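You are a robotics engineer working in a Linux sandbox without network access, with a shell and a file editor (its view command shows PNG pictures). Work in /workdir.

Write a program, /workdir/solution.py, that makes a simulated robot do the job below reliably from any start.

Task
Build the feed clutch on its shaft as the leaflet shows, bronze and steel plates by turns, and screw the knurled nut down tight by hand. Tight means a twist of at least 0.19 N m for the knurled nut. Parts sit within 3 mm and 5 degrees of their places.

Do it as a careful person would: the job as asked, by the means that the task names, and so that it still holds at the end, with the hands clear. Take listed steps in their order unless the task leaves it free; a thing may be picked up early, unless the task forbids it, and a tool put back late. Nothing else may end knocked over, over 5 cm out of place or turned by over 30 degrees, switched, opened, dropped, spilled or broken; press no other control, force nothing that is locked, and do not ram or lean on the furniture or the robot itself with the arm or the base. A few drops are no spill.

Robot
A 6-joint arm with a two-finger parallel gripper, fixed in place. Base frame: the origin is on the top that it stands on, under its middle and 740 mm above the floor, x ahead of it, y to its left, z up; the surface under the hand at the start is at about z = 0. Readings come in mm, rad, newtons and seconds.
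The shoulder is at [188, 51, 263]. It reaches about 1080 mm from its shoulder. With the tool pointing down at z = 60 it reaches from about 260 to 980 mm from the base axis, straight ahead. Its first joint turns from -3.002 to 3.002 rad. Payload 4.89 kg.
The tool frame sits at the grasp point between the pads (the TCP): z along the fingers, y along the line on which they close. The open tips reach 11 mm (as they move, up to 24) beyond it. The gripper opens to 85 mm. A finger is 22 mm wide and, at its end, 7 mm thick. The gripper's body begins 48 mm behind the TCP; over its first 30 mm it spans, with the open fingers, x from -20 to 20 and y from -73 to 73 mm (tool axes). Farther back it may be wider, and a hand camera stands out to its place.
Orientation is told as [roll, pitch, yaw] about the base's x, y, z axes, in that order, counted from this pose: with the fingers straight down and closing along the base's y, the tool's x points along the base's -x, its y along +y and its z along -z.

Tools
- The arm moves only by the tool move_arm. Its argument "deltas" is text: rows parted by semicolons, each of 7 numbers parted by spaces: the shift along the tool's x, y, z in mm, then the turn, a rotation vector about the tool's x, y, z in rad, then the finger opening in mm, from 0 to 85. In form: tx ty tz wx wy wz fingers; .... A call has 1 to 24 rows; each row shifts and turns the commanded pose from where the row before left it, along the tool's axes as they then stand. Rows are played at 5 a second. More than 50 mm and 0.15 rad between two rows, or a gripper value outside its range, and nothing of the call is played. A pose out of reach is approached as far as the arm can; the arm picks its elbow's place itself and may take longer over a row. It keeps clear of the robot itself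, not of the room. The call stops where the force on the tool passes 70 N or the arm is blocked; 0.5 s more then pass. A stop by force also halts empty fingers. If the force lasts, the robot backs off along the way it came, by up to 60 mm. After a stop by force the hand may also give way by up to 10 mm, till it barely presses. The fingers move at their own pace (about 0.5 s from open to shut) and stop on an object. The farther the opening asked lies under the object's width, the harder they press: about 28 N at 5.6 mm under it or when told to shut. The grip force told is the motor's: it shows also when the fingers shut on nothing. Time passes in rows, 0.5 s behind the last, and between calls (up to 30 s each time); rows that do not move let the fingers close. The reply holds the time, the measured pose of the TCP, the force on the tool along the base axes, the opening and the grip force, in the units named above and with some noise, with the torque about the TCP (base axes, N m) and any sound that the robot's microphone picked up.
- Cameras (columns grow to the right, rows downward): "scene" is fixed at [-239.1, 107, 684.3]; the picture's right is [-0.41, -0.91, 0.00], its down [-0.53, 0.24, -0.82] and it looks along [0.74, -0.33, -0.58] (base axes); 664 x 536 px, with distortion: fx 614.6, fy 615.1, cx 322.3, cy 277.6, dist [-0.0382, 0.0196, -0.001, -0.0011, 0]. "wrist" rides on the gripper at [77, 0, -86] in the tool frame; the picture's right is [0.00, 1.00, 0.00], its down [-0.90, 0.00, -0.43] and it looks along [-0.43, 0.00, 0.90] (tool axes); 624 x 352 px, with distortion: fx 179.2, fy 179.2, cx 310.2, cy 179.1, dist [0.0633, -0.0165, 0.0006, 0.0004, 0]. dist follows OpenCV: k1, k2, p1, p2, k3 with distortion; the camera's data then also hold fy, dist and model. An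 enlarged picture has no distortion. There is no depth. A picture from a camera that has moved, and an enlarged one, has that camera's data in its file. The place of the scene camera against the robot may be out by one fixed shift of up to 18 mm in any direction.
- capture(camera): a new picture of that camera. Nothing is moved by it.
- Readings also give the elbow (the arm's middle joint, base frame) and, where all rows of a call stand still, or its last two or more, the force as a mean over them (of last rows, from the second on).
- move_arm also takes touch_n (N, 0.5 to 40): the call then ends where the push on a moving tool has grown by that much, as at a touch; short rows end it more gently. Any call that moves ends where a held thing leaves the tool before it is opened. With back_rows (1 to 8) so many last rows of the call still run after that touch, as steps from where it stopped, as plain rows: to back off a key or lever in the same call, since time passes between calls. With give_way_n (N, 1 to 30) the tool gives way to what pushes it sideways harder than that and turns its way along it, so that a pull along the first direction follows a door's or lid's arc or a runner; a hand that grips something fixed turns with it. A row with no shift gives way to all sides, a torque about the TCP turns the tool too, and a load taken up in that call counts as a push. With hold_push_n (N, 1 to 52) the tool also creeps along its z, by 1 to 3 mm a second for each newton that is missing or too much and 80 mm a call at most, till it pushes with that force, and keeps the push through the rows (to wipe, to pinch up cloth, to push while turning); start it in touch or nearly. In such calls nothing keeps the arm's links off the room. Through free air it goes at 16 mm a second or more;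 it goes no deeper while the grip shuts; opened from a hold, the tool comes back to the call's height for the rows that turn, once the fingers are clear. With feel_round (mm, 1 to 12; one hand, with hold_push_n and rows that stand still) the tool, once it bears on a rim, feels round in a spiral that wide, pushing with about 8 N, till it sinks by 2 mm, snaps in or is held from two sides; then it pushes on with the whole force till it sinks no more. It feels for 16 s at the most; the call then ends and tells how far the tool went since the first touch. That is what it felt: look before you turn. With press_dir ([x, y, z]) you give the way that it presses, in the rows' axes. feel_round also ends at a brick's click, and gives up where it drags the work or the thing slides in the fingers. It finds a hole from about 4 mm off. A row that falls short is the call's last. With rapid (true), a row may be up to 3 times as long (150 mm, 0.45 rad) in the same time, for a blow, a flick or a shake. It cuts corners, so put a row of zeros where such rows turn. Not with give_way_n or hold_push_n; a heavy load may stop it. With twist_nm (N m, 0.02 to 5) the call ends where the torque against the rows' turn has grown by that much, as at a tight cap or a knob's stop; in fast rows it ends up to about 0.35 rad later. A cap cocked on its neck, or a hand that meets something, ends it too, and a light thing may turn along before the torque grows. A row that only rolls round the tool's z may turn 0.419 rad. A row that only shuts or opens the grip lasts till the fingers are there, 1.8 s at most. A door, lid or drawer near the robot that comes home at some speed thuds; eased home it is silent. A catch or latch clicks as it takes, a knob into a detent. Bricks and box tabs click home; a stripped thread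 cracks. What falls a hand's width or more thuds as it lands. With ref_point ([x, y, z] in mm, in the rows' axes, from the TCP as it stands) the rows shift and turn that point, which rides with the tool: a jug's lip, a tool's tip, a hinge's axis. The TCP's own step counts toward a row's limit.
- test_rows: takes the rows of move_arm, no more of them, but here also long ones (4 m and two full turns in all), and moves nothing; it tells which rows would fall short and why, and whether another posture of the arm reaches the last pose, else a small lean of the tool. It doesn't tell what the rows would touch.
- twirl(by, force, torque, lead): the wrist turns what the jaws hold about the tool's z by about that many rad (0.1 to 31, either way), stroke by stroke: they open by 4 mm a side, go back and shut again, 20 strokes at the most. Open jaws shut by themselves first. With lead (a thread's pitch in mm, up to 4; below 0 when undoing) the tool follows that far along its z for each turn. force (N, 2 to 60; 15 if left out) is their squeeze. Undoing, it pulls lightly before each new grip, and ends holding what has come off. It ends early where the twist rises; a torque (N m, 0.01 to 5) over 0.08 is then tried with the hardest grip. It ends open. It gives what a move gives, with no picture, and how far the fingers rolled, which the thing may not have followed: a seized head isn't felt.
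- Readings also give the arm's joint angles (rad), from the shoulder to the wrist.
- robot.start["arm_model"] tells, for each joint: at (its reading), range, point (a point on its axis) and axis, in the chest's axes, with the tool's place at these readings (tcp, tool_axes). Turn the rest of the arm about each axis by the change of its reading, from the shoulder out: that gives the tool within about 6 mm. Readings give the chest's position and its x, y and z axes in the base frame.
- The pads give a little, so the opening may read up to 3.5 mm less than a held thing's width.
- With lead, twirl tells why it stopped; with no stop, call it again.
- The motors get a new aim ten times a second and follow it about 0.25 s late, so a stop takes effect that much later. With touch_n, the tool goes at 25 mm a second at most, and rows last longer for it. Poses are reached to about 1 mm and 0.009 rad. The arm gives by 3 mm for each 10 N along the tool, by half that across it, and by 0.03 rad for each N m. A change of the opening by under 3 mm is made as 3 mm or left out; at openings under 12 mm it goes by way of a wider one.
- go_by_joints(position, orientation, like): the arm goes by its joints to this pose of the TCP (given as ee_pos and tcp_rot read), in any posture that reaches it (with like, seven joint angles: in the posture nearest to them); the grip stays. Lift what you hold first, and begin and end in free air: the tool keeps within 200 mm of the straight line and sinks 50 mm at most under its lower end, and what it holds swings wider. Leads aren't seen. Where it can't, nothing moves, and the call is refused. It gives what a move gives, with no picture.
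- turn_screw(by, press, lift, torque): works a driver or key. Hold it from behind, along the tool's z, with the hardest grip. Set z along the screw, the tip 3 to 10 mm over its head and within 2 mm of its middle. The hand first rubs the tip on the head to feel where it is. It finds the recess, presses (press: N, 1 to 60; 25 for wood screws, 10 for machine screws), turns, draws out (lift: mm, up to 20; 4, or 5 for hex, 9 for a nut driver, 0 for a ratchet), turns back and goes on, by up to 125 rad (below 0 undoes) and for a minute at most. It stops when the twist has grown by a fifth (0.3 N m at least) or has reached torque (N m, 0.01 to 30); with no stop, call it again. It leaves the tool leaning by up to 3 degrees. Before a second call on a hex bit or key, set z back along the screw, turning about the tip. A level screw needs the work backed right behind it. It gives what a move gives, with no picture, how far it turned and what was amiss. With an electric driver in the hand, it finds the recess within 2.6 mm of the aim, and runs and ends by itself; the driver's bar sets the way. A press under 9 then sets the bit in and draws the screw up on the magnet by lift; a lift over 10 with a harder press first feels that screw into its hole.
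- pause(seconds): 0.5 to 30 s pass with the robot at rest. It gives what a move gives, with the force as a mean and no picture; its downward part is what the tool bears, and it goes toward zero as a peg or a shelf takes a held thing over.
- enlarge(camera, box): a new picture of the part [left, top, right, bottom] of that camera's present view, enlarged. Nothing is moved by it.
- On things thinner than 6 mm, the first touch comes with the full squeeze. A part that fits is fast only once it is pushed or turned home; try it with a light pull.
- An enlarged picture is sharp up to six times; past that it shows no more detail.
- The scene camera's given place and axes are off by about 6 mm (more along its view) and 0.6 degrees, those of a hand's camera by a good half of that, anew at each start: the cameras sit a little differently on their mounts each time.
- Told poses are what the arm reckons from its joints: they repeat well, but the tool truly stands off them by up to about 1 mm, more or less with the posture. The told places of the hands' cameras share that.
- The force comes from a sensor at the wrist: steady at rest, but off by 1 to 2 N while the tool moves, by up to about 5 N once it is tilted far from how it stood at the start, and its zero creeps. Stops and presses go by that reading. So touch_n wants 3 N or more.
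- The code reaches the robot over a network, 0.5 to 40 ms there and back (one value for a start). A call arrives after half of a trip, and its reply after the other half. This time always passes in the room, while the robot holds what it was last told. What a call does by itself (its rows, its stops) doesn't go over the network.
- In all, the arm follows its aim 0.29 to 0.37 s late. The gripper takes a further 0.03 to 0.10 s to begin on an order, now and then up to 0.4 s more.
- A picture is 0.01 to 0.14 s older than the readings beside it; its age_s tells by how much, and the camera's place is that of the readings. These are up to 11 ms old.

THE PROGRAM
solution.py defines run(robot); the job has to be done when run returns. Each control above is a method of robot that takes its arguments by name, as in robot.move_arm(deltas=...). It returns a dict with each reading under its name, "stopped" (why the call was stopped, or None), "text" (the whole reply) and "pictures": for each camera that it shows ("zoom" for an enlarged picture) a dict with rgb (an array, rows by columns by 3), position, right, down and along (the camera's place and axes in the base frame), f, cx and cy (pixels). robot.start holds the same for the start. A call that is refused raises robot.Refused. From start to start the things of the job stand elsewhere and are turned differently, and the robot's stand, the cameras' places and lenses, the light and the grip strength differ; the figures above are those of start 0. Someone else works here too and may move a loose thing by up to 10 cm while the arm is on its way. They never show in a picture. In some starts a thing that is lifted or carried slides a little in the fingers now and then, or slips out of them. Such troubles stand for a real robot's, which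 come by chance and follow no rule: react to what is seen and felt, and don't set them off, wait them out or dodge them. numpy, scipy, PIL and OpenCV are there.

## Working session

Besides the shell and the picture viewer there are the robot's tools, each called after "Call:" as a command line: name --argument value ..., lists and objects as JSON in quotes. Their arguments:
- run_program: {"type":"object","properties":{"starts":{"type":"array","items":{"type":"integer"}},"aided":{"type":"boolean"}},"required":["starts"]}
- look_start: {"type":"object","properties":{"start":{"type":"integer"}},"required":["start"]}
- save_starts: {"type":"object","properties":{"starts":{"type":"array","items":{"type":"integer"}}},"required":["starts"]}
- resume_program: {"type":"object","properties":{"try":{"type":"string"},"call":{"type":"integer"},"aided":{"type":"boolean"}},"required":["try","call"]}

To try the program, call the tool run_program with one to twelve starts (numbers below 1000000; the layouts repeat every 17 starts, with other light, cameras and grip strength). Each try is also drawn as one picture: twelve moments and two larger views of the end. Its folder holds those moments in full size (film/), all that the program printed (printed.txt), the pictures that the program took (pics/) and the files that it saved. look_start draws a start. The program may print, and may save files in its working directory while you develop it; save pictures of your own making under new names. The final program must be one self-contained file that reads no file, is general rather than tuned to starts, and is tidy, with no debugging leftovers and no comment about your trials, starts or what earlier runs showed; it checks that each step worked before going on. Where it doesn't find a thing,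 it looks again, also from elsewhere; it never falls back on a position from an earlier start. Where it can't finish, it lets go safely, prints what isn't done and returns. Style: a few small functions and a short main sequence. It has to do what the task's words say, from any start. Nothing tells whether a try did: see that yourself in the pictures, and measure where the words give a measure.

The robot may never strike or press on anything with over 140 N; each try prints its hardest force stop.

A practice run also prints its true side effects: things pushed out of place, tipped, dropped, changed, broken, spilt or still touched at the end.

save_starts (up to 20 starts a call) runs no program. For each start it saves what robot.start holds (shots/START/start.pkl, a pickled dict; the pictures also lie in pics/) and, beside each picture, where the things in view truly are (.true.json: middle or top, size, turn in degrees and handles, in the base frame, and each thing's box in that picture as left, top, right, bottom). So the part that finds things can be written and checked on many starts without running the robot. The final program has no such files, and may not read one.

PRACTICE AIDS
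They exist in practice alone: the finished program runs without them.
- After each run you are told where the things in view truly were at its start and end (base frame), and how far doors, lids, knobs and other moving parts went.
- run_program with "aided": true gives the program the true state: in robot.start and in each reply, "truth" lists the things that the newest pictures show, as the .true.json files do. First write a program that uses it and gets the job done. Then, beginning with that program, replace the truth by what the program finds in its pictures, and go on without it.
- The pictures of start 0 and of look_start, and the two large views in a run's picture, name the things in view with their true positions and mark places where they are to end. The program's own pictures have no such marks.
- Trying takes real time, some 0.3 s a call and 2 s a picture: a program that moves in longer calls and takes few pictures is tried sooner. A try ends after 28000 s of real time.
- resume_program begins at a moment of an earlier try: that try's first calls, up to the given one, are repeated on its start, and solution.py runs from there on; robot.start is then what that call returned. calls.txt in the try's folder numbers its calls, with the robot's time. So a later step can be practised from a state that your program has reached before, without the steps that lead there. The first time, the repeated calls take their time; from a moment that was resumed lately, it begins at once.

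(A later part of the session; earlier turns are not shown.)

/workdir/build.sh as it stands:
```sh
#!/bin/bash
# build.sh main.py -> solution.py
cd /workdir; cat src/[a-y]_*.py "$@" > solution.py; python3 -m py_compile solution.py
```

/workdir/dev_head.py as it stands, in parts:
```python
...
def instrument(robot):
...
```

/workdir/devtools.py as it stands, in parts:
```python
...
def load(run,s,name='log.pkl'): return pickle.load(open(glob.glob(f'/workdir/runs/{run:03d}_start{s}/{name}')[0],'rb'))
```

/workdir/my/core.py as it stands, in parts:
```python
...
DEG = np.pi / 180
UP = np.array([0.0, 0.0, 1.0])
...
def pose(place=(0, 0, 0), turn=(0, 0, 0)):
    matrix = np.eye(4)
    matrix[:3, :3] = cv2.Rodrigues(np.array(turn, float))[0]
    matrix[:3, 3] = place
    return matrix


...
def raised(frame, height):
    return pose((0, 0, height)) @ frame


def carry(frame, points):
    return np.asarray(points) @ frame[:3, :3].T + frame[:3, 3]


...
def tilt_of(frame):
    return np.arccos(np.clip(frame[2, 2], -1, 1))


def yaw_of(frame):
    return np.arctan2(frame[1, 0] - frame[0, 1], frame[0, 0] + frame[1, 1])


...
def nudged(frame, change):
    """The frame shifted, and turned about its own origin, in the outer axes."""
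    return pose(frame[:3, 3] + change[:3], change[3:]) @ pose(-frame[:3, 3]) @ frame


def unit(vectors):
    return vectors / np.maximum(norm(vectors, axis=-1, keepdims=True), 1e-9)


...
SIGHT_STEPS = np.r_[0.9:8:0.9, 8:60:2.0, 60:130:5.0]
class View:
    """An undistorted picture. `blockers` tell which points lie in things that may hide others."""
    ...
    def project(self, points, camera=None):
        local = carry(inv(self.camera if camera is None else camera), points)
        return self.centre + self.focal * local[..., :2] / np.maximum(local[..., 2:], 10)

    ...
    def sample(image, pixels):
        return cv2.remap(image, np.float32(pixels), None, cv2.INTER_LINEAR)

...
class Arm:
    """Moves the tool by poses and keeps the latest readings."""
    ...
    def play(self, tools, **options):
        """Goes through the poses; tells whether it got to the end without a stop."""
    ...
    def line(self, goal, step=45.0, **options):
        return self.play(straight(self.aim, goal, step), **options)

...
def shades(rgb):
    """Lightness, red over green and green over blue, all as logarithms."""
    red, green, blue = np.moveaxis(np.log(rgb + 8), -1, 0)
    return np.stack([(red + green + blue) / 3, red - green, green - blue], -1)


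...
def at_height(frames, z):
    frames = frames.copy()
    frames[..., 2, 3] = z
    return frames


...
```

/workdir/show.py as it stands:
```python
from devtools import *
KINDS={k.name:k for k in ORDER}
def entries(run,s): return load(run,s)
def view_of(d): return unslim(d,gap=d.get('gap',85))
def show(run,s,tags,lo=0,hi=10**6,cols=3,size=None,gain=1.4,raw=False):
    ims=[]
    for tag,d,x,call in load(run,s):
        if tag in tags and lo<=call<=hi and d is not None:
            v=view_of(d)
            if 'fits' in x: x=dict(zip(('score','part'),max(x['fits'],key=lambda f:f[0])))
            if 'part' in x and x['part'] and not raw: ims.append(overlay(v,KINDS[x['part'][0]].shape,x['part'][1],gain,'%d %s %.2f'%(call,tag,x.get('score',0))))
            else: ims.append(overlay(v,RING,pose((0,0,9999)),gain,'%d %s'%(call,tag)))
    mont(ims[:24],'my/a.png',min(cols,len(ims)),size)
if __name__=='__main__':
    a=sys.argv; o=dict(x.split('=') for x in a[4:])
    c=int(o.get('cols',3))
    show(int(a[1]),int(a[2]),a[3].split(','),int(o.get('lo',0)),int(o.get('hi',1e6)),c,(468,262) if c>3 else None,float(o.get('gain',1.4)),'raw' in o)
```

View /workdir/my/a.png

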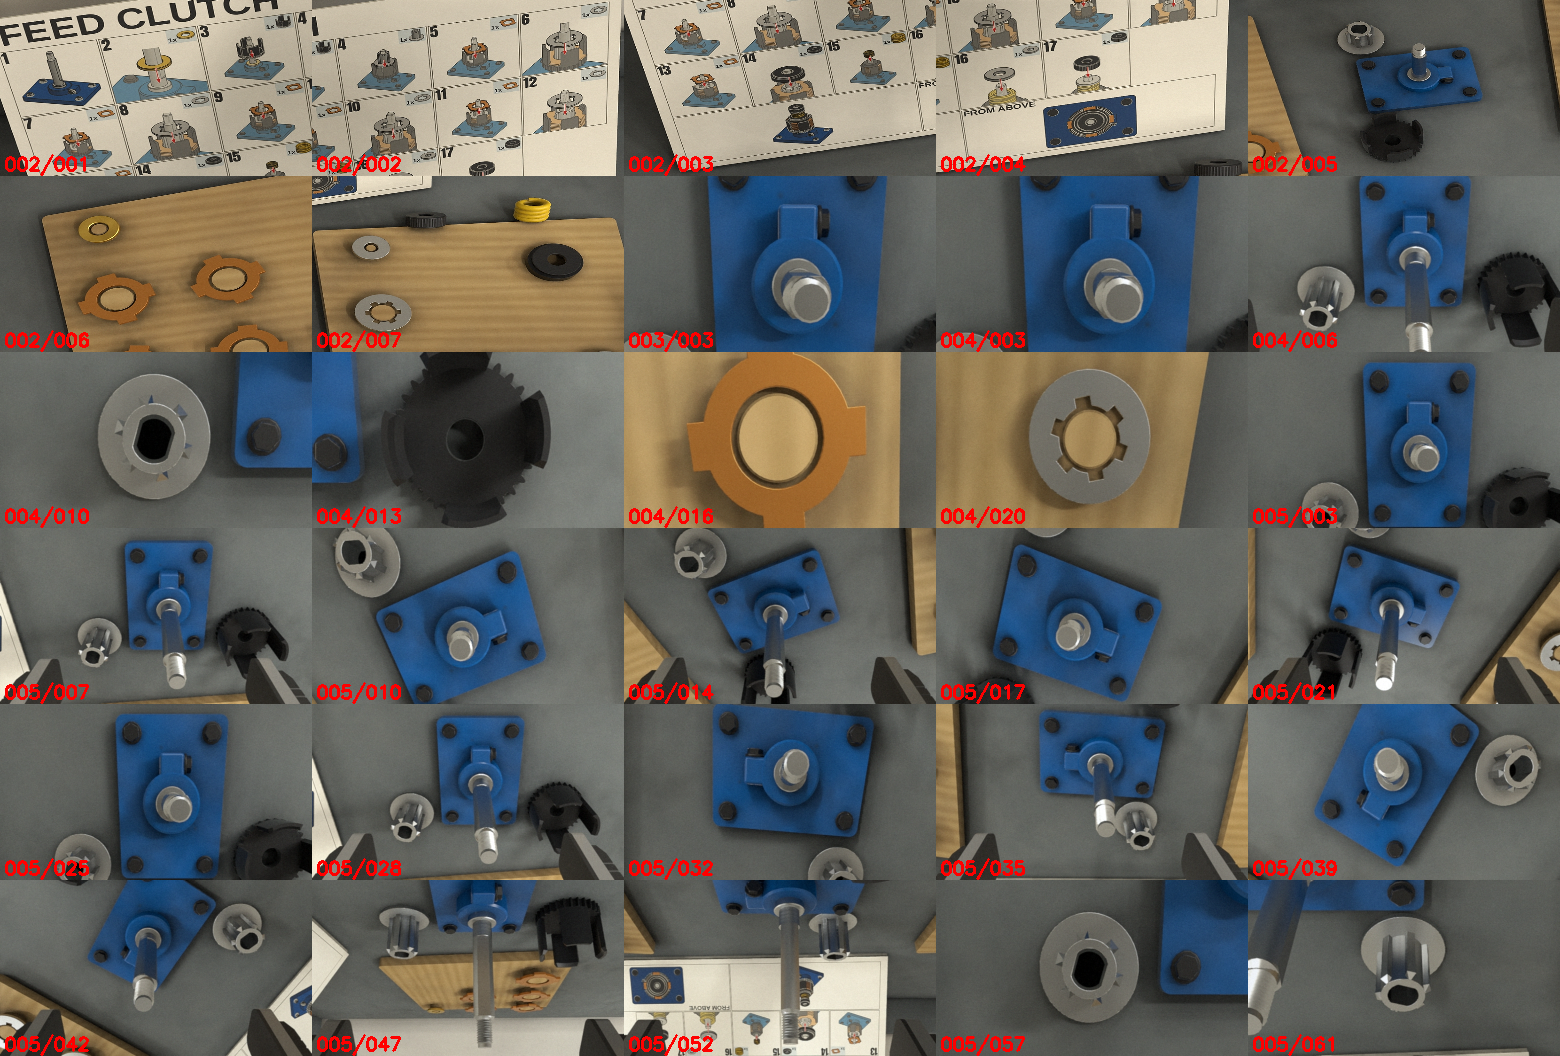

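```bash
cd /workdir && python3 -c "
import cv2,numpy as np
a=cv2.imread('runs/002_start12/pics/003_zoom.png');b=cv2.imread('runs/002_start12/pics/004_zoom.png');print(a.shape)
A=cv2.resize(a[80:300,150:540],None,fx=3.6,fy=3.6,interpolation=cv2.INTER_CUBIC)
B=cv2.resize(b[80:200,20:410],None,fx=3.6,fy=3.6,interpolation=cv2.INTER_CUBIC)
cv2.imwrite('my/a.png',np.vstack([A,B]))"
```

```text
(536, 664, 3)
```

View /workdir/my/a.png

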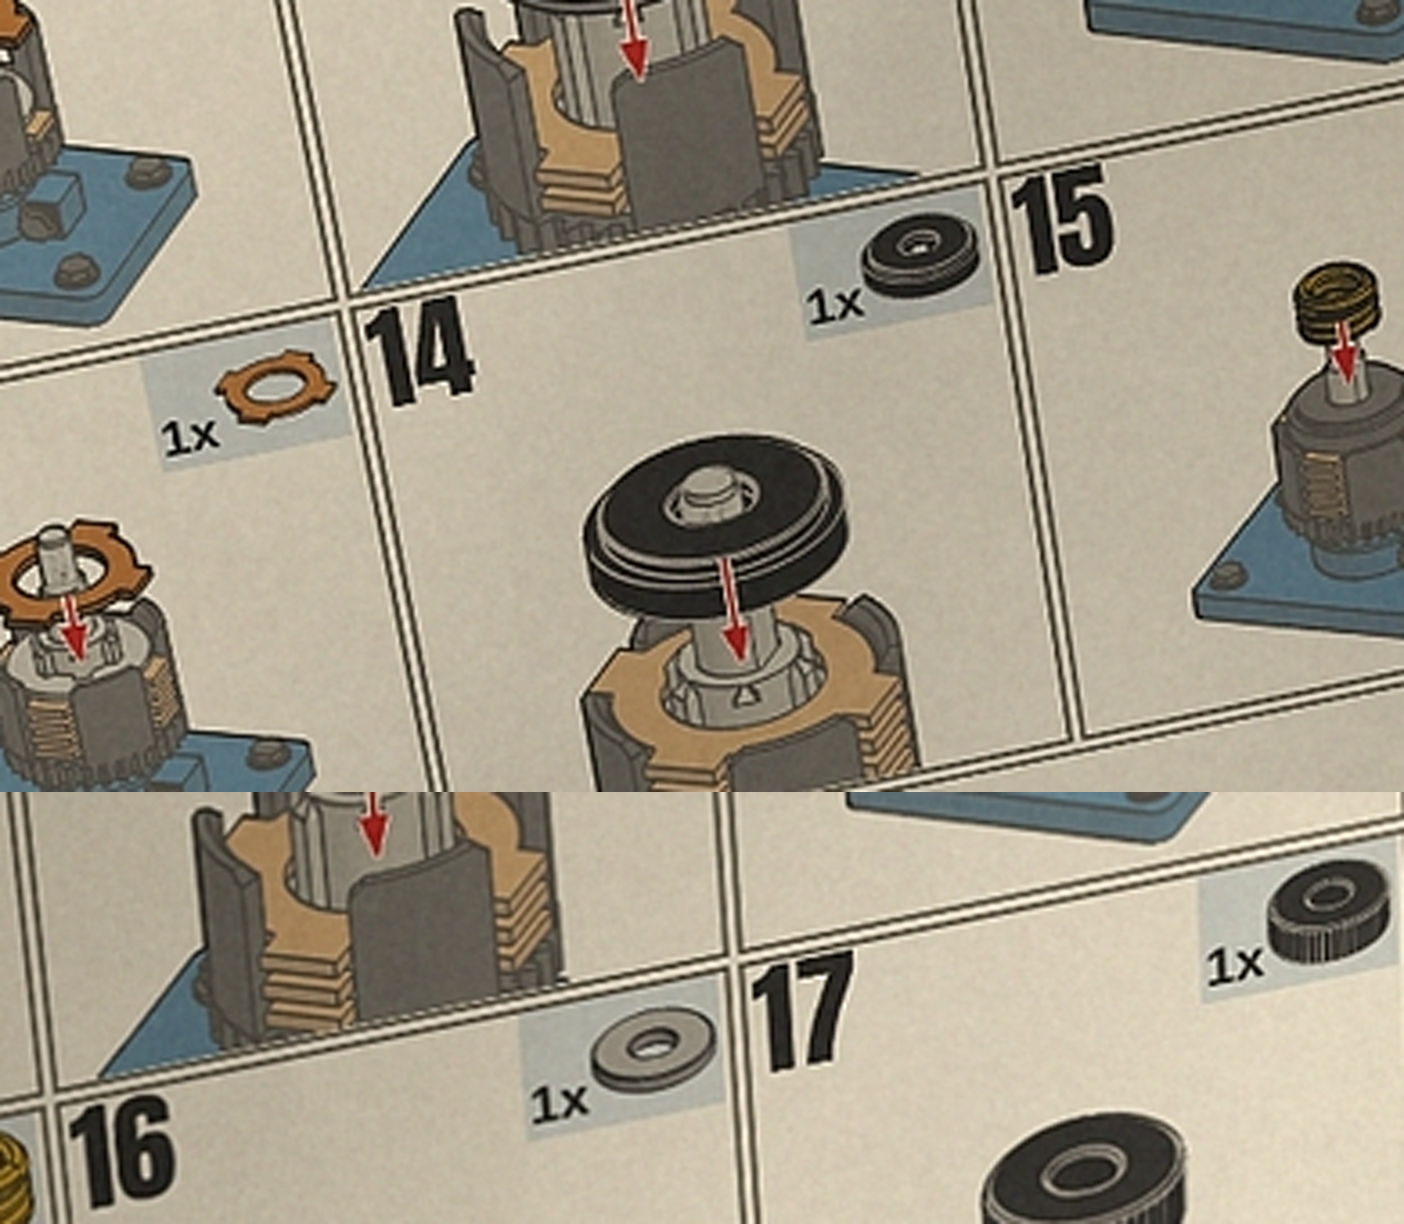

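```bash
cd /workdir && sed -n 283,295p runs/015_start7/calls.txt | cut -c1-200; cat shots/7/pics/000_scene.json | tr -d ' \n' | cut -c1-400; echo
cat > m_x.py <<'EOF'
def run(robot):
    instrument(robot)
    arm = Arm(robot)
    print(arm.tool[:3, 3]); arm.opening = 0
    z0 = arm.tool[2, 3] - 102.46
    home = arm.tool.copy()
    arm.line(raised(arm.aim, -8), touch_n=10); print('z', arm.tool[2, 3] - z0, arm.reply['contact_force'])
    arm.line(at_height(arm.aim, z0 + 80), touch_n=6); print('z', arm.tool[2, 3] - z0, arm.reply['contact_force'])
    c = np.array([569.5, -325.3, 0])
    for a in range(0, 66, 6):
        arm.line(at_height(arm.aim, z0 + 92))
        g = pose(c, (0, 0, a * DEG)) @ pose(-c) @ home
        arm.line(at_height(g, z0 + 92))
        arm.line(at_height(g, z0 + 80), step=1.5, touch_n=5)
        print(a, 'z %.1f' % (arm.tool[2, 3] - z0), arm.reply['contact_force'], arm.reply['ft_torque'], bool(arm.reply['stopped']))
    arm.line(at_height(arm.aim, 160)); arm.line(at_height(arm.aim, 400))
    cam = robot.capture(camera='scene')['pictures']['scene']
    d = unit(cam['position'] - arm.aim[:3, 3]); d[2] = -0.25; d = unit(d)
    ax = np.cross(arm.aim[:3, 2], d); ang = np.arccos(arm.aim[:3, 2] @ d)
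    print(arm.line(nudged(arm.aim, np.r_[0, 0, 0, unit(ax) * ang])))
    v = View(cam); u = v.project(carry(arm.tool, (0, 0, 20)))
    robot.enlarge(camera='scene', box=[int(u[0] - 55), int(max(u[1] - 45, 0)), int(u[0] + 55), int(max(u[1] - 45, 0) + 90)])
EOF
./build.sh dev_head.py m_x.py
```

```text
283 335.6 s move_arm
284 337.2 s move_arm
285 338.8 s move_arm
286 342.3 s move_arm
287 342.3 s enlarge
288 343.3 s move_arm
289 344.1 s move_arm
290 346.5 s move_arm
291 347.5 s move_arm
292 348.3 s move_arm
293 349.3 s move_arm
294 349.3 s enlarge
295 352.9 s move_arm
{"position":[758.4,-21.4,1078.6],"right":[-0.9322,0.362,0.0],"down":[0.3519,0.9061,-0.2348],"along":[-0.085,-0.2188,-0.9721],"f":482.5,"cx":322.3,"cy":277.6,"fy":482.9,"dist":[-0.0382,0.0196,-0.001,-0.0011,0],"model":"radial","age_s":0.097}
```

Call:
resume_program --try "015_start7" --call 290

```text
start 7: the program ran to its end; ended at 390 s after 40 calls; force stops 0; side effects: clutch presser is still touched; picture: runs/016_start7/film.png
truly, at the start (base frame, mm): thrust ring middle [964.0, -347.0, 26.0], turned -165.0 degrees; clutch drum middle [602.0, -199.0, 24.0], turned -38.0 degrees; splined hub middle [767.0, -401.0, 35.0], turned -131.0 degrees; lugged bronze plate middle [918.0, -173.0, 26.0], turned 179.0 degrees; splined steel plate middle [391.0, -266.0, 26.0], turned -165.0 degrees; lugged bronze plate middle [829.0, -196.0, 26.0], turned -173.0 degrees; splined steel plate middle [299.0, -263.0, 26.0], turned -131.0 degrees; lugged bronze plate middle [740.0, -220.0, 26.0], turned -165.0 degrees; splined steel plate middle [207.0, -259.0, 26.0], turned -97.0 degrees; lugged bronze plate middle [941.0, -260.0, 26.0], turned -157.0 degrees; splined steel plate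 middle [387.0, -356.0, 26.0], turned -63.0 degrees; lugged bronze plate middle [852.0, -283.0, 26.0], turned -149.0 degrees; pressure plate middle [286.0, -445.0, 21.0], turned -12.0 degrees; clutch spring middle [426.0, -174.0, 12.0], turned 58.0 degrees; spring collar middle [384.0, -446.0, 27.0], turned 178.0 degrees; knurled nut middle [324.0, -526.0, 7.0], turned 79.0 degrees
truly, at the end (base frame, mm): clutch drum middle [570.0, -325.0, 62.0], turned -89.0 degrees; splined hub middle [570.0, -325.0, 69.0], turned -178.0 degrees; lugged bronze plate middle [571.0, -325.0, 79.0], turned -177.0 degrees; splined steel plate middle [570.0, -324.0, 76.0], turned -59.0 degrees; pressure plate middle [578.0, -313.0, 393.0], turned 97.0 degrees; clutch spring middle [426.0, -174.0, 12.0], turned 58.0 degrees; spring collar middle [384.0, -446.0, 27.0], turned 178.0 degrees; knurled nut middle [324.0, -526.0, 7.0], turned 79.0 degrees; leaflet middle [694.0, -580.0, 133.0], turned 180.0 degrees
[ 568.8 -324.1  127.6]
z 94.16 [0.0, 2.3, -1.9]
z 88.96 [0.3, 0.8, 0.3]
0 z 88.7 [0.1, 0.4, 0.2] [0.03, 0.04, 0.01] True
6 z 89.0 [0.2, 0.0, 0.3] [0.03, 0.04, 0.02] True
12 z 88.9 [0.0, 0.2, -0.2] [0.0, 0.0, 0.01] True
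18 z 88.9 [0.3, 0.3, 0.3] [0.01, 0.01, 0.02] True
24 z 89.0 [0.5, 0.2, 0.4] [0.03, 0.07, 0.02] True
30 z 88.9 [0.6, 0.2, -0.1] [0.03, 0.06, 0.01] True
36 z 86.5 [0.5, 0.0, -0.5] [-0.01, 0.02, 0.03] True
42 z 89.0 [0.1, -0.2, 0.3] [0.05, 0.02, 0.02] True
48 z 87.2 [0.2, -0.4, -1.4] [0.01, 0.02, 0.01] True
54 z 88.4 [0.1, -0.3, 0.0] [-0.01, 0.0, 0.01] True
60 z 88.9 [-0.3, -0.1, 0.0] [-0.07, 0.06, 0.02] True
True
```

```bash
cd /workdir && ls runs/016_start7/pics | tail -5; python3 -c "
import cv2,glob,numpy as np
f=sorted(glob.glob('runs/016_start7/pics/*zoom.png'))[-1]
a=cv2.imread(f); cv2.imwrite('my/a.png',np.uint8(255*(a/255.)**0.55))"
```

```text
368_scene.json
368_scene.png
370_zoom.json
370_zoom.png
```

View /workdir/my/a.png

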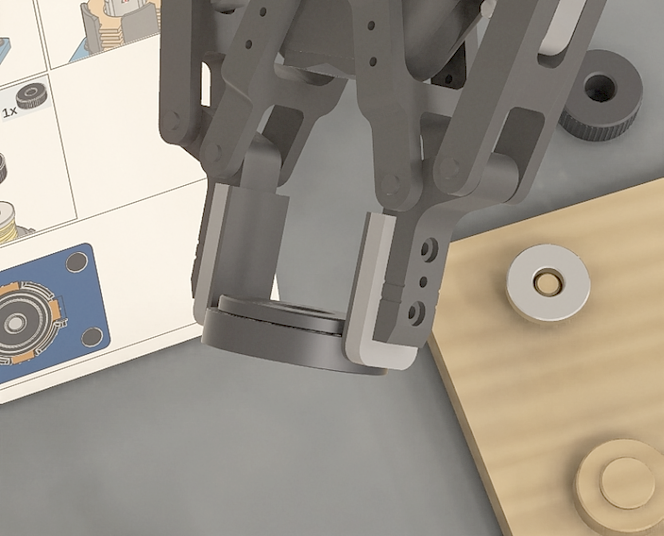

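```bash
cd /workdir && tail -4 runs/016_start7/calls.txt; 
cat > m_x.py <<'EOF'
def run(robot):
    instrument(robot)
    arm = Arm(robot); arm.opening = 0
    cam = robot.capture(camera='scene')['pictures']['scene']
    print(arm.line(raised(arm.aim, 150)))
    for tilt in (0.9, 0.5):
        ax = unit(np.cross(arm.aim[:3, 2], UP))
        print(arm.line(nudged(arm.aim, np.r_[0, 0, 60, ax * tilt])), arm.tool)
        v = View(cam); u = v.project(carry(arm.tool, (0, 0, 20)))
        u = np.clip(u, (56, 46), (608, 490))
        robot.enlarge(camera='scene', box=[int(u[0] - 55), int(u[1] - 45), int(u[0] + 55), int(u[1] + 45)])
EOF
./build.sh dev_head.py m_x.py
```

```text
327 388.1 s move_arm
328 388.1 s capture
329 390.4 s move_arm
330 390.4 s enlarge
```

Call:
resume_program --try "016_start7" --call 329

```text
start 7: the program ran to its end; ended at 395 s after 6 calls; force stops 0; side effects: clutch presser is still touched; picture: runs/017_start7/film.png
truly, at the start (base frame, mm): thrust ring middle [964.0, -347.0, 26.0], turned -165.0 degrees; clutch drum middle [602.0, -199.0, 24.0], turned -38.0 degrees; splined hub middle [767.0, -401.0, 35.0], turned -131.0 degrees; lugged bronze plate middle [918.0, -173.0, 26.0], turned 179.0 degrees; splined steel plate middle [391.0, -266.0, 26.0], turned -165.0 degrees; lugged bronze plate middle [829.0, -196.0, 26.0], turned -173.0 degrees; splined steel plate middle [299.0, -263.0, 26.0], turned -131.0 degrees; lugged bronze plate middle [740.0, -220.0, 26.0], turned -165.0 degrees; splined steel plate middle [207.0, -259.0, 26.0], turned -97.0 degrees; lugged bronze plate middle [941.0, -260.0, 26.0], turned -157.0 degrees; splined steel plate middle [387.0, -356.0, 26.0], turned -63.0 degrees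; lugged bronze plate middle [852.0, -283.0, 26.0], turned -149.0 degrees; pressure plate middle [286.0, -445.0, 21.0], turned -12.0 degrees; clutch spring middle [426.0, -174.0, 12.0], turned 58.0 degrees; spring collar middle [384.0, -446.0, 27.0], turned 178.0 degrees; knurled nut middle [324.0, -526.0, 7.0], turned 79.0 degrees
truly, at the end (base frame, mm): clutch drum middle [570.0, -325.0, 62.0], turned -89.0 degrees; splined hub middle [570.0, -325.0, 69.0], turned -178.0 degrees; lugged bronze plate middle [571.0, -325.0, 79.0], turned -177.0 degrees; splined steel plate middle [570.0, -324.0, 76.0], turned -59.0 degrees; pressure plate middle [577.0, -316.0, 636.0], turned -158.0 degrees; clutch spring middle [426.0, -174.0, 12.0], turned 58.0 degrees; spring collar middle [384.0, -446.0, 27.0], turned 178.0 degrees; knurled nut middle [324.0, -526.0, 7.0], turned 79.0 degrees
True
True [[  -0.43   -0.76    0.49  568.9 ]
 [   0.61    0.15    0.78 -327.1 ]
 [  -0.66    0.63    0.4   610.  ]
 [   0.      0.      0.      1.  ]]
False [[  -0.4    -0.8     0.45  568.2 ]
 [   0.68    0.07    0.73 -328.8 ]
 [  -0.62    0.6     0.51  625.8 ]
 [   0.      0.      0.      1.  ]]
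```

```bash
cd /workdir; python3 -c "
import cv2,glob,numpy as np
fs=sorted(glob.glob('runs/017_start7/pics/*zoom.png'))[-2:]
a=np.hstack([cv2.imread(f) for f in fs]); cv2.imwrite('my/a.png',np.uint8(255*(a/255.)**0.55))"
```

```text
(no output)
```

View /workdir/my/a.png

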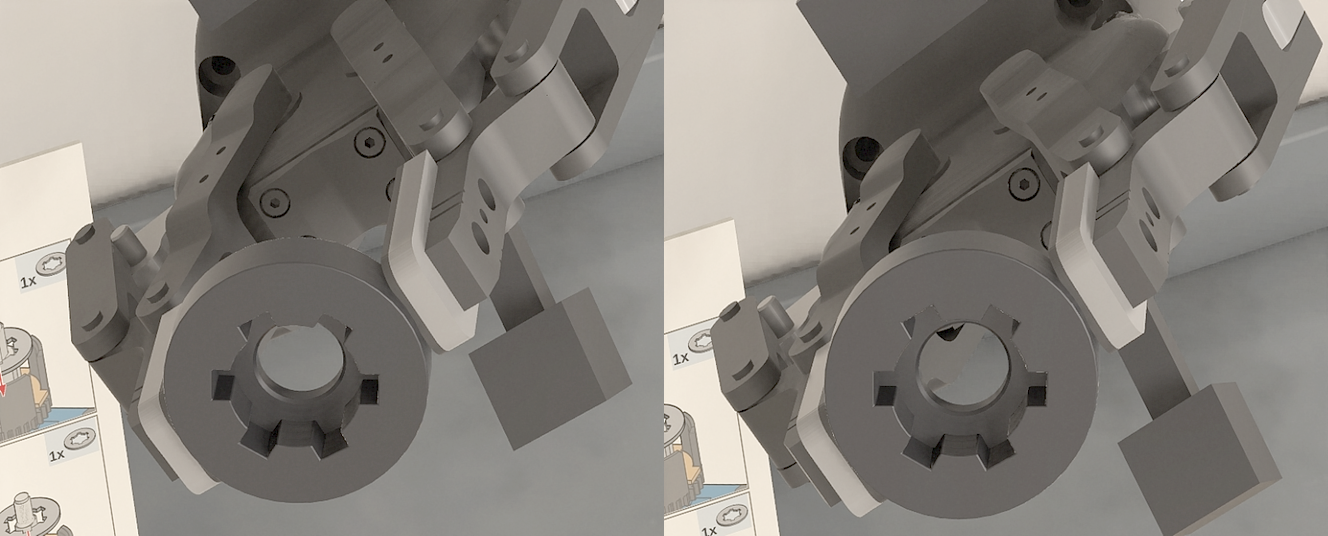

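```bash
cd /workdir && cat > m_x.py <<'EOF'
def run(robot):
    instrument(robot)
    arm = Arm(robot); arm.opening = 0
    z0 = arm.tool[2, 3] - 102.46
    c = np.array([569.5, -325.3, 0])
    home = arm.tool.copy()
    def rep(tag): print(tag, 't %.1f z %.1f yaw %.1f' % (arm.reply['t'], arm.tool[2, 3] - z0, yaw_of(arm.tool @ inv(home)) / DEG), (arm.tool - home)[:2, 3], 'tilt %.1f' % (tilt_of(arm.tool @ inv(home)) / DEG), arm.reply['contact_force'], arm.reply['ft_torque'], (arm.reply['stopped'] or '')[:60])
    def turn(a, n, **k):
        arm.play([pose(c, (0, 0, a * DEG * (i + 1) / n)) @ pose(-c) @ arm.aim for i in range(n)], **k); arm.aim = arm.tool
    arm.line(at_height(arm.aim, z0 + 80), touch_n=8); rep('touch')
    turn(0, 2, hold_push_n=6); rep('push'); print(arm.reply['text'][-400:])
    for i in range(8):
        turn(8, 4, hold_push_n=6, twist_nm=0.12); rep(i)
        if arm.tool[2, 3] - z0 < 84: break
    turn(0, 4, hold_push_n=6); rep('push')
    arm.line(raised(arm.aim, 14)); rep('up')
    turn(15, 3); rep('turned')
    arm.line(at_height(arm.aim, z0 + 80), touch_n=8); rep('touch')
    turn(60, 24, hold_push_n=6, twist_nm=0.12); rep('sweep'); print(arm.reply['text'][-400:])
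    turn(0, 4, hold_push_n=6); rep('push')
    arm.line(raised(arm.aim, 14)); rep('up')
    turn(8, 3); rep('turned')
    arm.line(at_height(arm.aim, z0 + 80), touch_n=8); rep('touch')
    turn(0, 10, hold_push_n=8, give_way_n=2); rep('give'); print(arm.reply['text'][-400:])
EOF
./build.sh dev_head.py m_x.py
```

```text
(no output)
```

Call:
resume_program --try "015_start7" --call 290

```text
start 7: the program ran to its end; ended at 375 s after 18 calls; force stops 0; side effects: clutch presser is still touched; picture: runs/018_start7/film.png
truly, at the start (base frame, mm): thrust ring middle [964.0, -347.0, 26.0], turned -165.0 degrees; clutch drum middle [602.0, -199.0, 24.0], turned -38.0 degrees; splined hub middle [767.0, -401.0, 35.0], turned -131.0 degrees; lugged bronze plate middle [918.0, -173.0, 26.0], turned 179.0 degrees; splined steel plate middle [391.0, -266.0, 26.0], turned -165.0 degrees; lugged bronze plate middle [829.0, -196.0, 26.0], turned -173.0 degrees; splined steel plate middle [299.0, -263.0, 26.0], turned -131.0 degrees; lugged bronze plate middle [740.0, -220.0, 26.0], turned -165.0 degrees; splined steel plate middle [207.0, -259.0, 26.0], turned -97.0 degrees; lugged bronze plate middle [941.0, -260.0, 26.0], turned -157.0 degrees; splined steel plate middle [387.0, -356.0, 26.0], turned -63.0 degrees; lugged bronze plate middle [852.0, -283.0, 26.0], turned -149.0 degrees; pressure plate middle [286.0, -445.0, 21.0], turned -12.0 degrees; clutch spring middle [426.0, -174.0, 12.0], turned 58.0 degrees; spring collar middle [384.0, -446.0, 27.0], turned 178.0 degrees; knurled nut middle [324.0, -526.0, 7.0], turned 79.0 degrees
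truly, at the end (base frame, mm): clutch drum middle [570.0, -325.0, 62.0], turned -83.0 degrees; lugged bronze plate middle [571.0, -325.0, 79.0], turned -172.0 degrees; lugged bronze plate middle [570.0, -325.0, 66.0], turned -173.0 degrees; lugged bronze plate middle [570.0, -325.0, 54.0], turned -174.0 degrees; lugged bronze plate middle [571.0, -325.0, 73.0], turned -173.0 degrees; lugged bronze plate middle [570.0, -325.0, 60.0], turned -173.0 degrees; pressure plate middle [570.0, -325.0, 95.0], turned 137.0 degrees; clutch spring middle [426.0, -174.0, 12.0], turned 58.0 degrees; spring collar middle [384.0, -446.0, 27.0], turned 178.0 degrees; knurled nut middle [324.0, -526.0, 7.0], turned 79.0 degrees; leaflet middle [694.0, -580.0, 133.0], turned 180.0 degrees; parts board middle [296.0, -348.0, 14.0], turned 178.0 degrees; parts board middle [851.0, -279.0, 14.0], turned -165.0 degrees

chest position: [0.1, 0.2, 263.1]
chest axes: [[1.0, 0.0, 0.0001], [0.0, 1.0, -0.0001], [-0.0001, 0.0001, 1.0]]
0 t 350.4 z 88.8 yaw 7.7 [-0.3 -0.5] tilt 0.2 [-0.4, 1.6, 5.1] [-0.08, 0.07, -0.03] 
1 t 351.8 z 88.7 yaw 15.9 [-0.3 -0.6] tilt 0.0 [-0.7, 1.2, 5.2] [0.01, 0.06, -0.01] 
2 t 353.2 z 88.5 yaw 23.8 [-0.3 -0.9] tilt 0.2 [-0.4, 1.6, 4.9] [-0.03, 0.05, 0.01] 
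3 t 354.6 z 88.2 yaw 31.7 [-0.4 -1.1] tilt 0.1 [-0.7, 0.9, 4.9] [0.01, 0.02, 0.01] 
4 t 356.1 z 84.4 yaw 40.1 [-0.4 -0.6] tilt 0.3 [0.1, -0.6, -0.9] [0.04, 0.02, 0.03] 
5 t 357.5 z 80.9 yaw 47.7 [-0.5 -1.1] tilt 0.4 [-2.7, -1.0, 4.8] [-0.19, 0.15, -0.06] 
push t 358.9 z 80.9 yaw 47.8 [-0.5 -1.1] tilt 0.4 [-2.6, -1.2, 4.7] [-0.15, 0.16, -0.02] 
up t 359.7 z 92.5 yaw 47.8 [-0.1 -1.3] tilt 0.3 [-2.5, -2.1, -2.2] [-0.01, 0.04, 0.01] 
turned t 360.9 z 92.6 yaw 62.9 [-0.2 -1.4] tilt 0.3 [-2.3, -2.1, -1.7] [-0.02, 0.07, -0.01] 
touch t 362.1 z 88.8 yaw 63.0 [-0.1 -1.4] tilt 0.2 [-0.4, 0.2, 0.0] [-0.02, 0.05, 0.01] stopped in row 1: the force on the tool changed by as much a
sweep t 367.5 z 84.1 yaw 109.7 [ 0.2 -2. ] tilt 0.4 [0.3, -1.0, 0.0] [0.03, -0.01, -0.08] stopped in row 21: the torque grew by the amount asked; the 
 -0.01, -0.08]
finger_gap: 49.6
finger_force: 43.4
joint angles: [-0.794, 0.529, 0.0, 1.831, 2.356, 1.567, -1.916]
elbow: [215.0, -148.2, 629.9]
joints allow a turn about the tool's z of: [4.887, -1.047]
chest position: [0.1, 0.2, 263.1]
chest axes: [[1.0, 0.0, 0.0], [0.0, 1.0, 0.0], [0.0, 0.0, 1.0]]
stopped in row 21: the torque grew by the amount asked; the commanded pose is now the measured one
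push t 368.9 z 81.6 yaw 109.5 [ 0.3 -1.9] tilt 0.4 [0.1, 0.2, 1.8] [0.02, 0.02, -0.12] 
up t 369.8 z 94.6 yaw 109.5 [ 0.2 -1.8] tilt 0.4 [0.0, 0.1, -2.0] [-0.04, -0.02, 0.0] 
turned t 371.0 z 94.3 yaw 117.7 [ 0.3 -1.9] tilt 0.4 [0.3, -0.2, -1.9] [0.02, 0.03, 0.01] 
touch t 372.2 z 88.3 yaw 117.6 [ 0.6 -2.1] tilt 0.4 [-0.1, 0.0, 0.6] [0.07, 0.02, 0.02] stopped in row 1: the force on the tool changed by as much a
give t 374.9 z 88.2 yaw 117.6 [ 0.5 -2.1] tilt 0.5 [1.1, 0.5, 6.9] [0.04, -0.02, 0.01] 
, 1.26]
contact_force: [1.1, 0.5, 6.9]
mean force: [0.08, 0.86, 6.1]
ft_torque: [0.04, -0.02, 0.01]
finger_gap: 49.6
finger_force: 43.3
joint angles: [-0.796, 0.522, 0.0, 1.831, 2.349, 1.566, -2.056]
elbow: [212.9, -146.2, 631.9]
joints allow a turn about the tool's z of: [5.061, -0.873]
chest position: [0.1, 0.2, 263.1]
chest axes: [[1.0, 0.0, 0.0001], [0.0, 1.0, -0.0001], [-0.0001, 0.0001, 1.0]]
```

```bash
cd /workdir && python3 - <<'EOF'
import cv2,numpy as np
b=cv2.imread('runs/002_start12/pics/004_zoom.png')
B=cv2.resize(b[270:470,200:460],None,fx=3.2,fy=3.2,interpolation=cv2.INTER_CUBIC)
a=cv2.imread('runs/002_start12/pics/003_zoom.png')
A=cv2.resize(a[280:480,270:470],None,fx=3.2,fy=3.2,interpolation=cv2.INTER_CUBIC)
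cv2.imwrite('my/a.png',np.hstack([B,A]))
EOF
```

```text
(no output)
```

View /workdir/my/a.png

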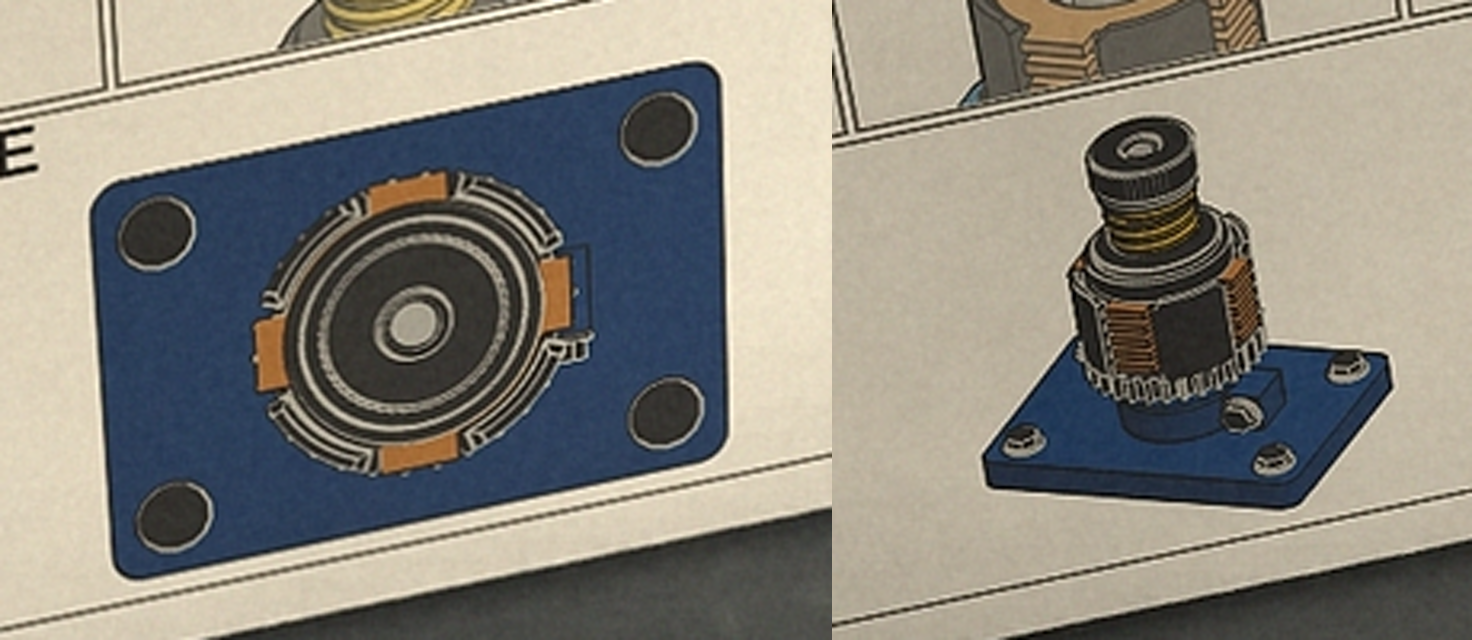

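```bash
cd /workdir && cat > t18.py <<'EOF'
from show import *
def body(shape):
    cells=np.argwhere(shape.solid); return shape.corner+cells[::len(cells)//400]*shape.CELL
def shade(v,shape,frame):
    P=carry(frame,body(shape)); rays=P[:,None]+SIGHT_STEPS[:,None]*unit(v.camera[:3,3]-P)[:,None]
    ok=~v.blockers[0](rays).any(1); px=v.project(P[ok])
    return np.median(shades(v.sample(v.rgb,px[None])[0]),0)
for run,s in ((15,7),(12,6),(12,10),(12,15),(12,4)):
    L=load(run,s)
    if isinstance(L,dict): continue
    G=[]
    for tag,d,x,call in L:
        if tag=='wide':
            c=shades(np.float32(d['rgb'])[::4,::4]).reshape(-1,3); g=np.abs(c[:,1]+c[:,2])<.22
            G.append(np.r_[np.percentile(c[g,0],30),np.median(c[g,1:],0)])
    print(run,s,np.array(G).T); G=np.median(G,0); R={}
    for tag,d,x,call in L:
        if 'fits' in x: x=dict(zip(('score','part'),max(x['fits'],key=lambda f:f[0])))
        if 'part' in x and x['score']>.25:
            k=KINDS[x['part'][0]]; R.setdefault((k.name,tag=='seated'),[]).append(shade(view_of(d),k.shape,x['part'][1])-G)
    for k in sorted(R): print('  ',k,len(R[k]),np.min(R[k],0),np.max(R[k],0))
EOF
python3 t18.py
```

```text
15 7 [[4.76 5.06 4.54 4.55 4.62 4.83 4.62 4.55]
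 [0.02 0.05 0.01 0.01 0.05 0.03 0.02 0.01]
 [0.06 0.11 0.06 0.06 0.1  0.07 0.06 0.06]]
   ('bronze plate', False) 20 [-0.26  0.42  0.7 ] [0.08 0.44 0.71]
   ('bronze plate', True) 5 [-0.42  0.39  0.54] [-0.15  0.44  0.69]
   ('clutch drum', False) 4 [-1.12  0.02 -0.02] [-0.82  0.03 -0.01]
   ('clutch drum', True) 1 [-1.06  0.02 -0.01] [-1.06  0.02 -0.01]
   ('clutch spring', False) 4 [-0.14  0.2   1.24] [0.13 0.22 1.43]
   ('clutch spring', True) 1 [0.19 0.2  1.31] [0.19 0.2  1.31]
   ('knurled nut', False) 1 [-0.87  0.03 -0.01] [-0.87  0.03 -0.01]
   ('pressure plate', False) 4 [-0.87  0.04 -0.  ] [-0.82  0.05  0.  ]
   ('pressure plate', True) 1 [-0.8   0.04 -0.  ] [-0.8   0.04 -0.  ]
   ('splined hub', False) 4 [-0.09  0.03  0.02] [0.09 0.05 0.04]
   ('splined hub', True) 1 [-0.    0.03  0.01] [-0.    0.03  0.01]
   ('spring collar', False) 4 [0.2  0.04 0.04] [0.38 0.04 0.04]
   ('spring collar', True) 1 [0.19 0.04 0.04] [0.19 0.04 0.04]
   ('steel plate', False) 16 [0.11 0.03 0.02] [0.36 0.05 0.04]
   ('steel plate', True) 4 [-0.12  0.04  0.02] [0.16 0.04 0.03]
   ('thrust ring', False) 4 [0.02 0.22 0.79] [0.1  0.23 0.82]
   ('thrust ring', True) 1 [-0.02  0.22  0.79] [-0.02  0.22  0.79]
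```

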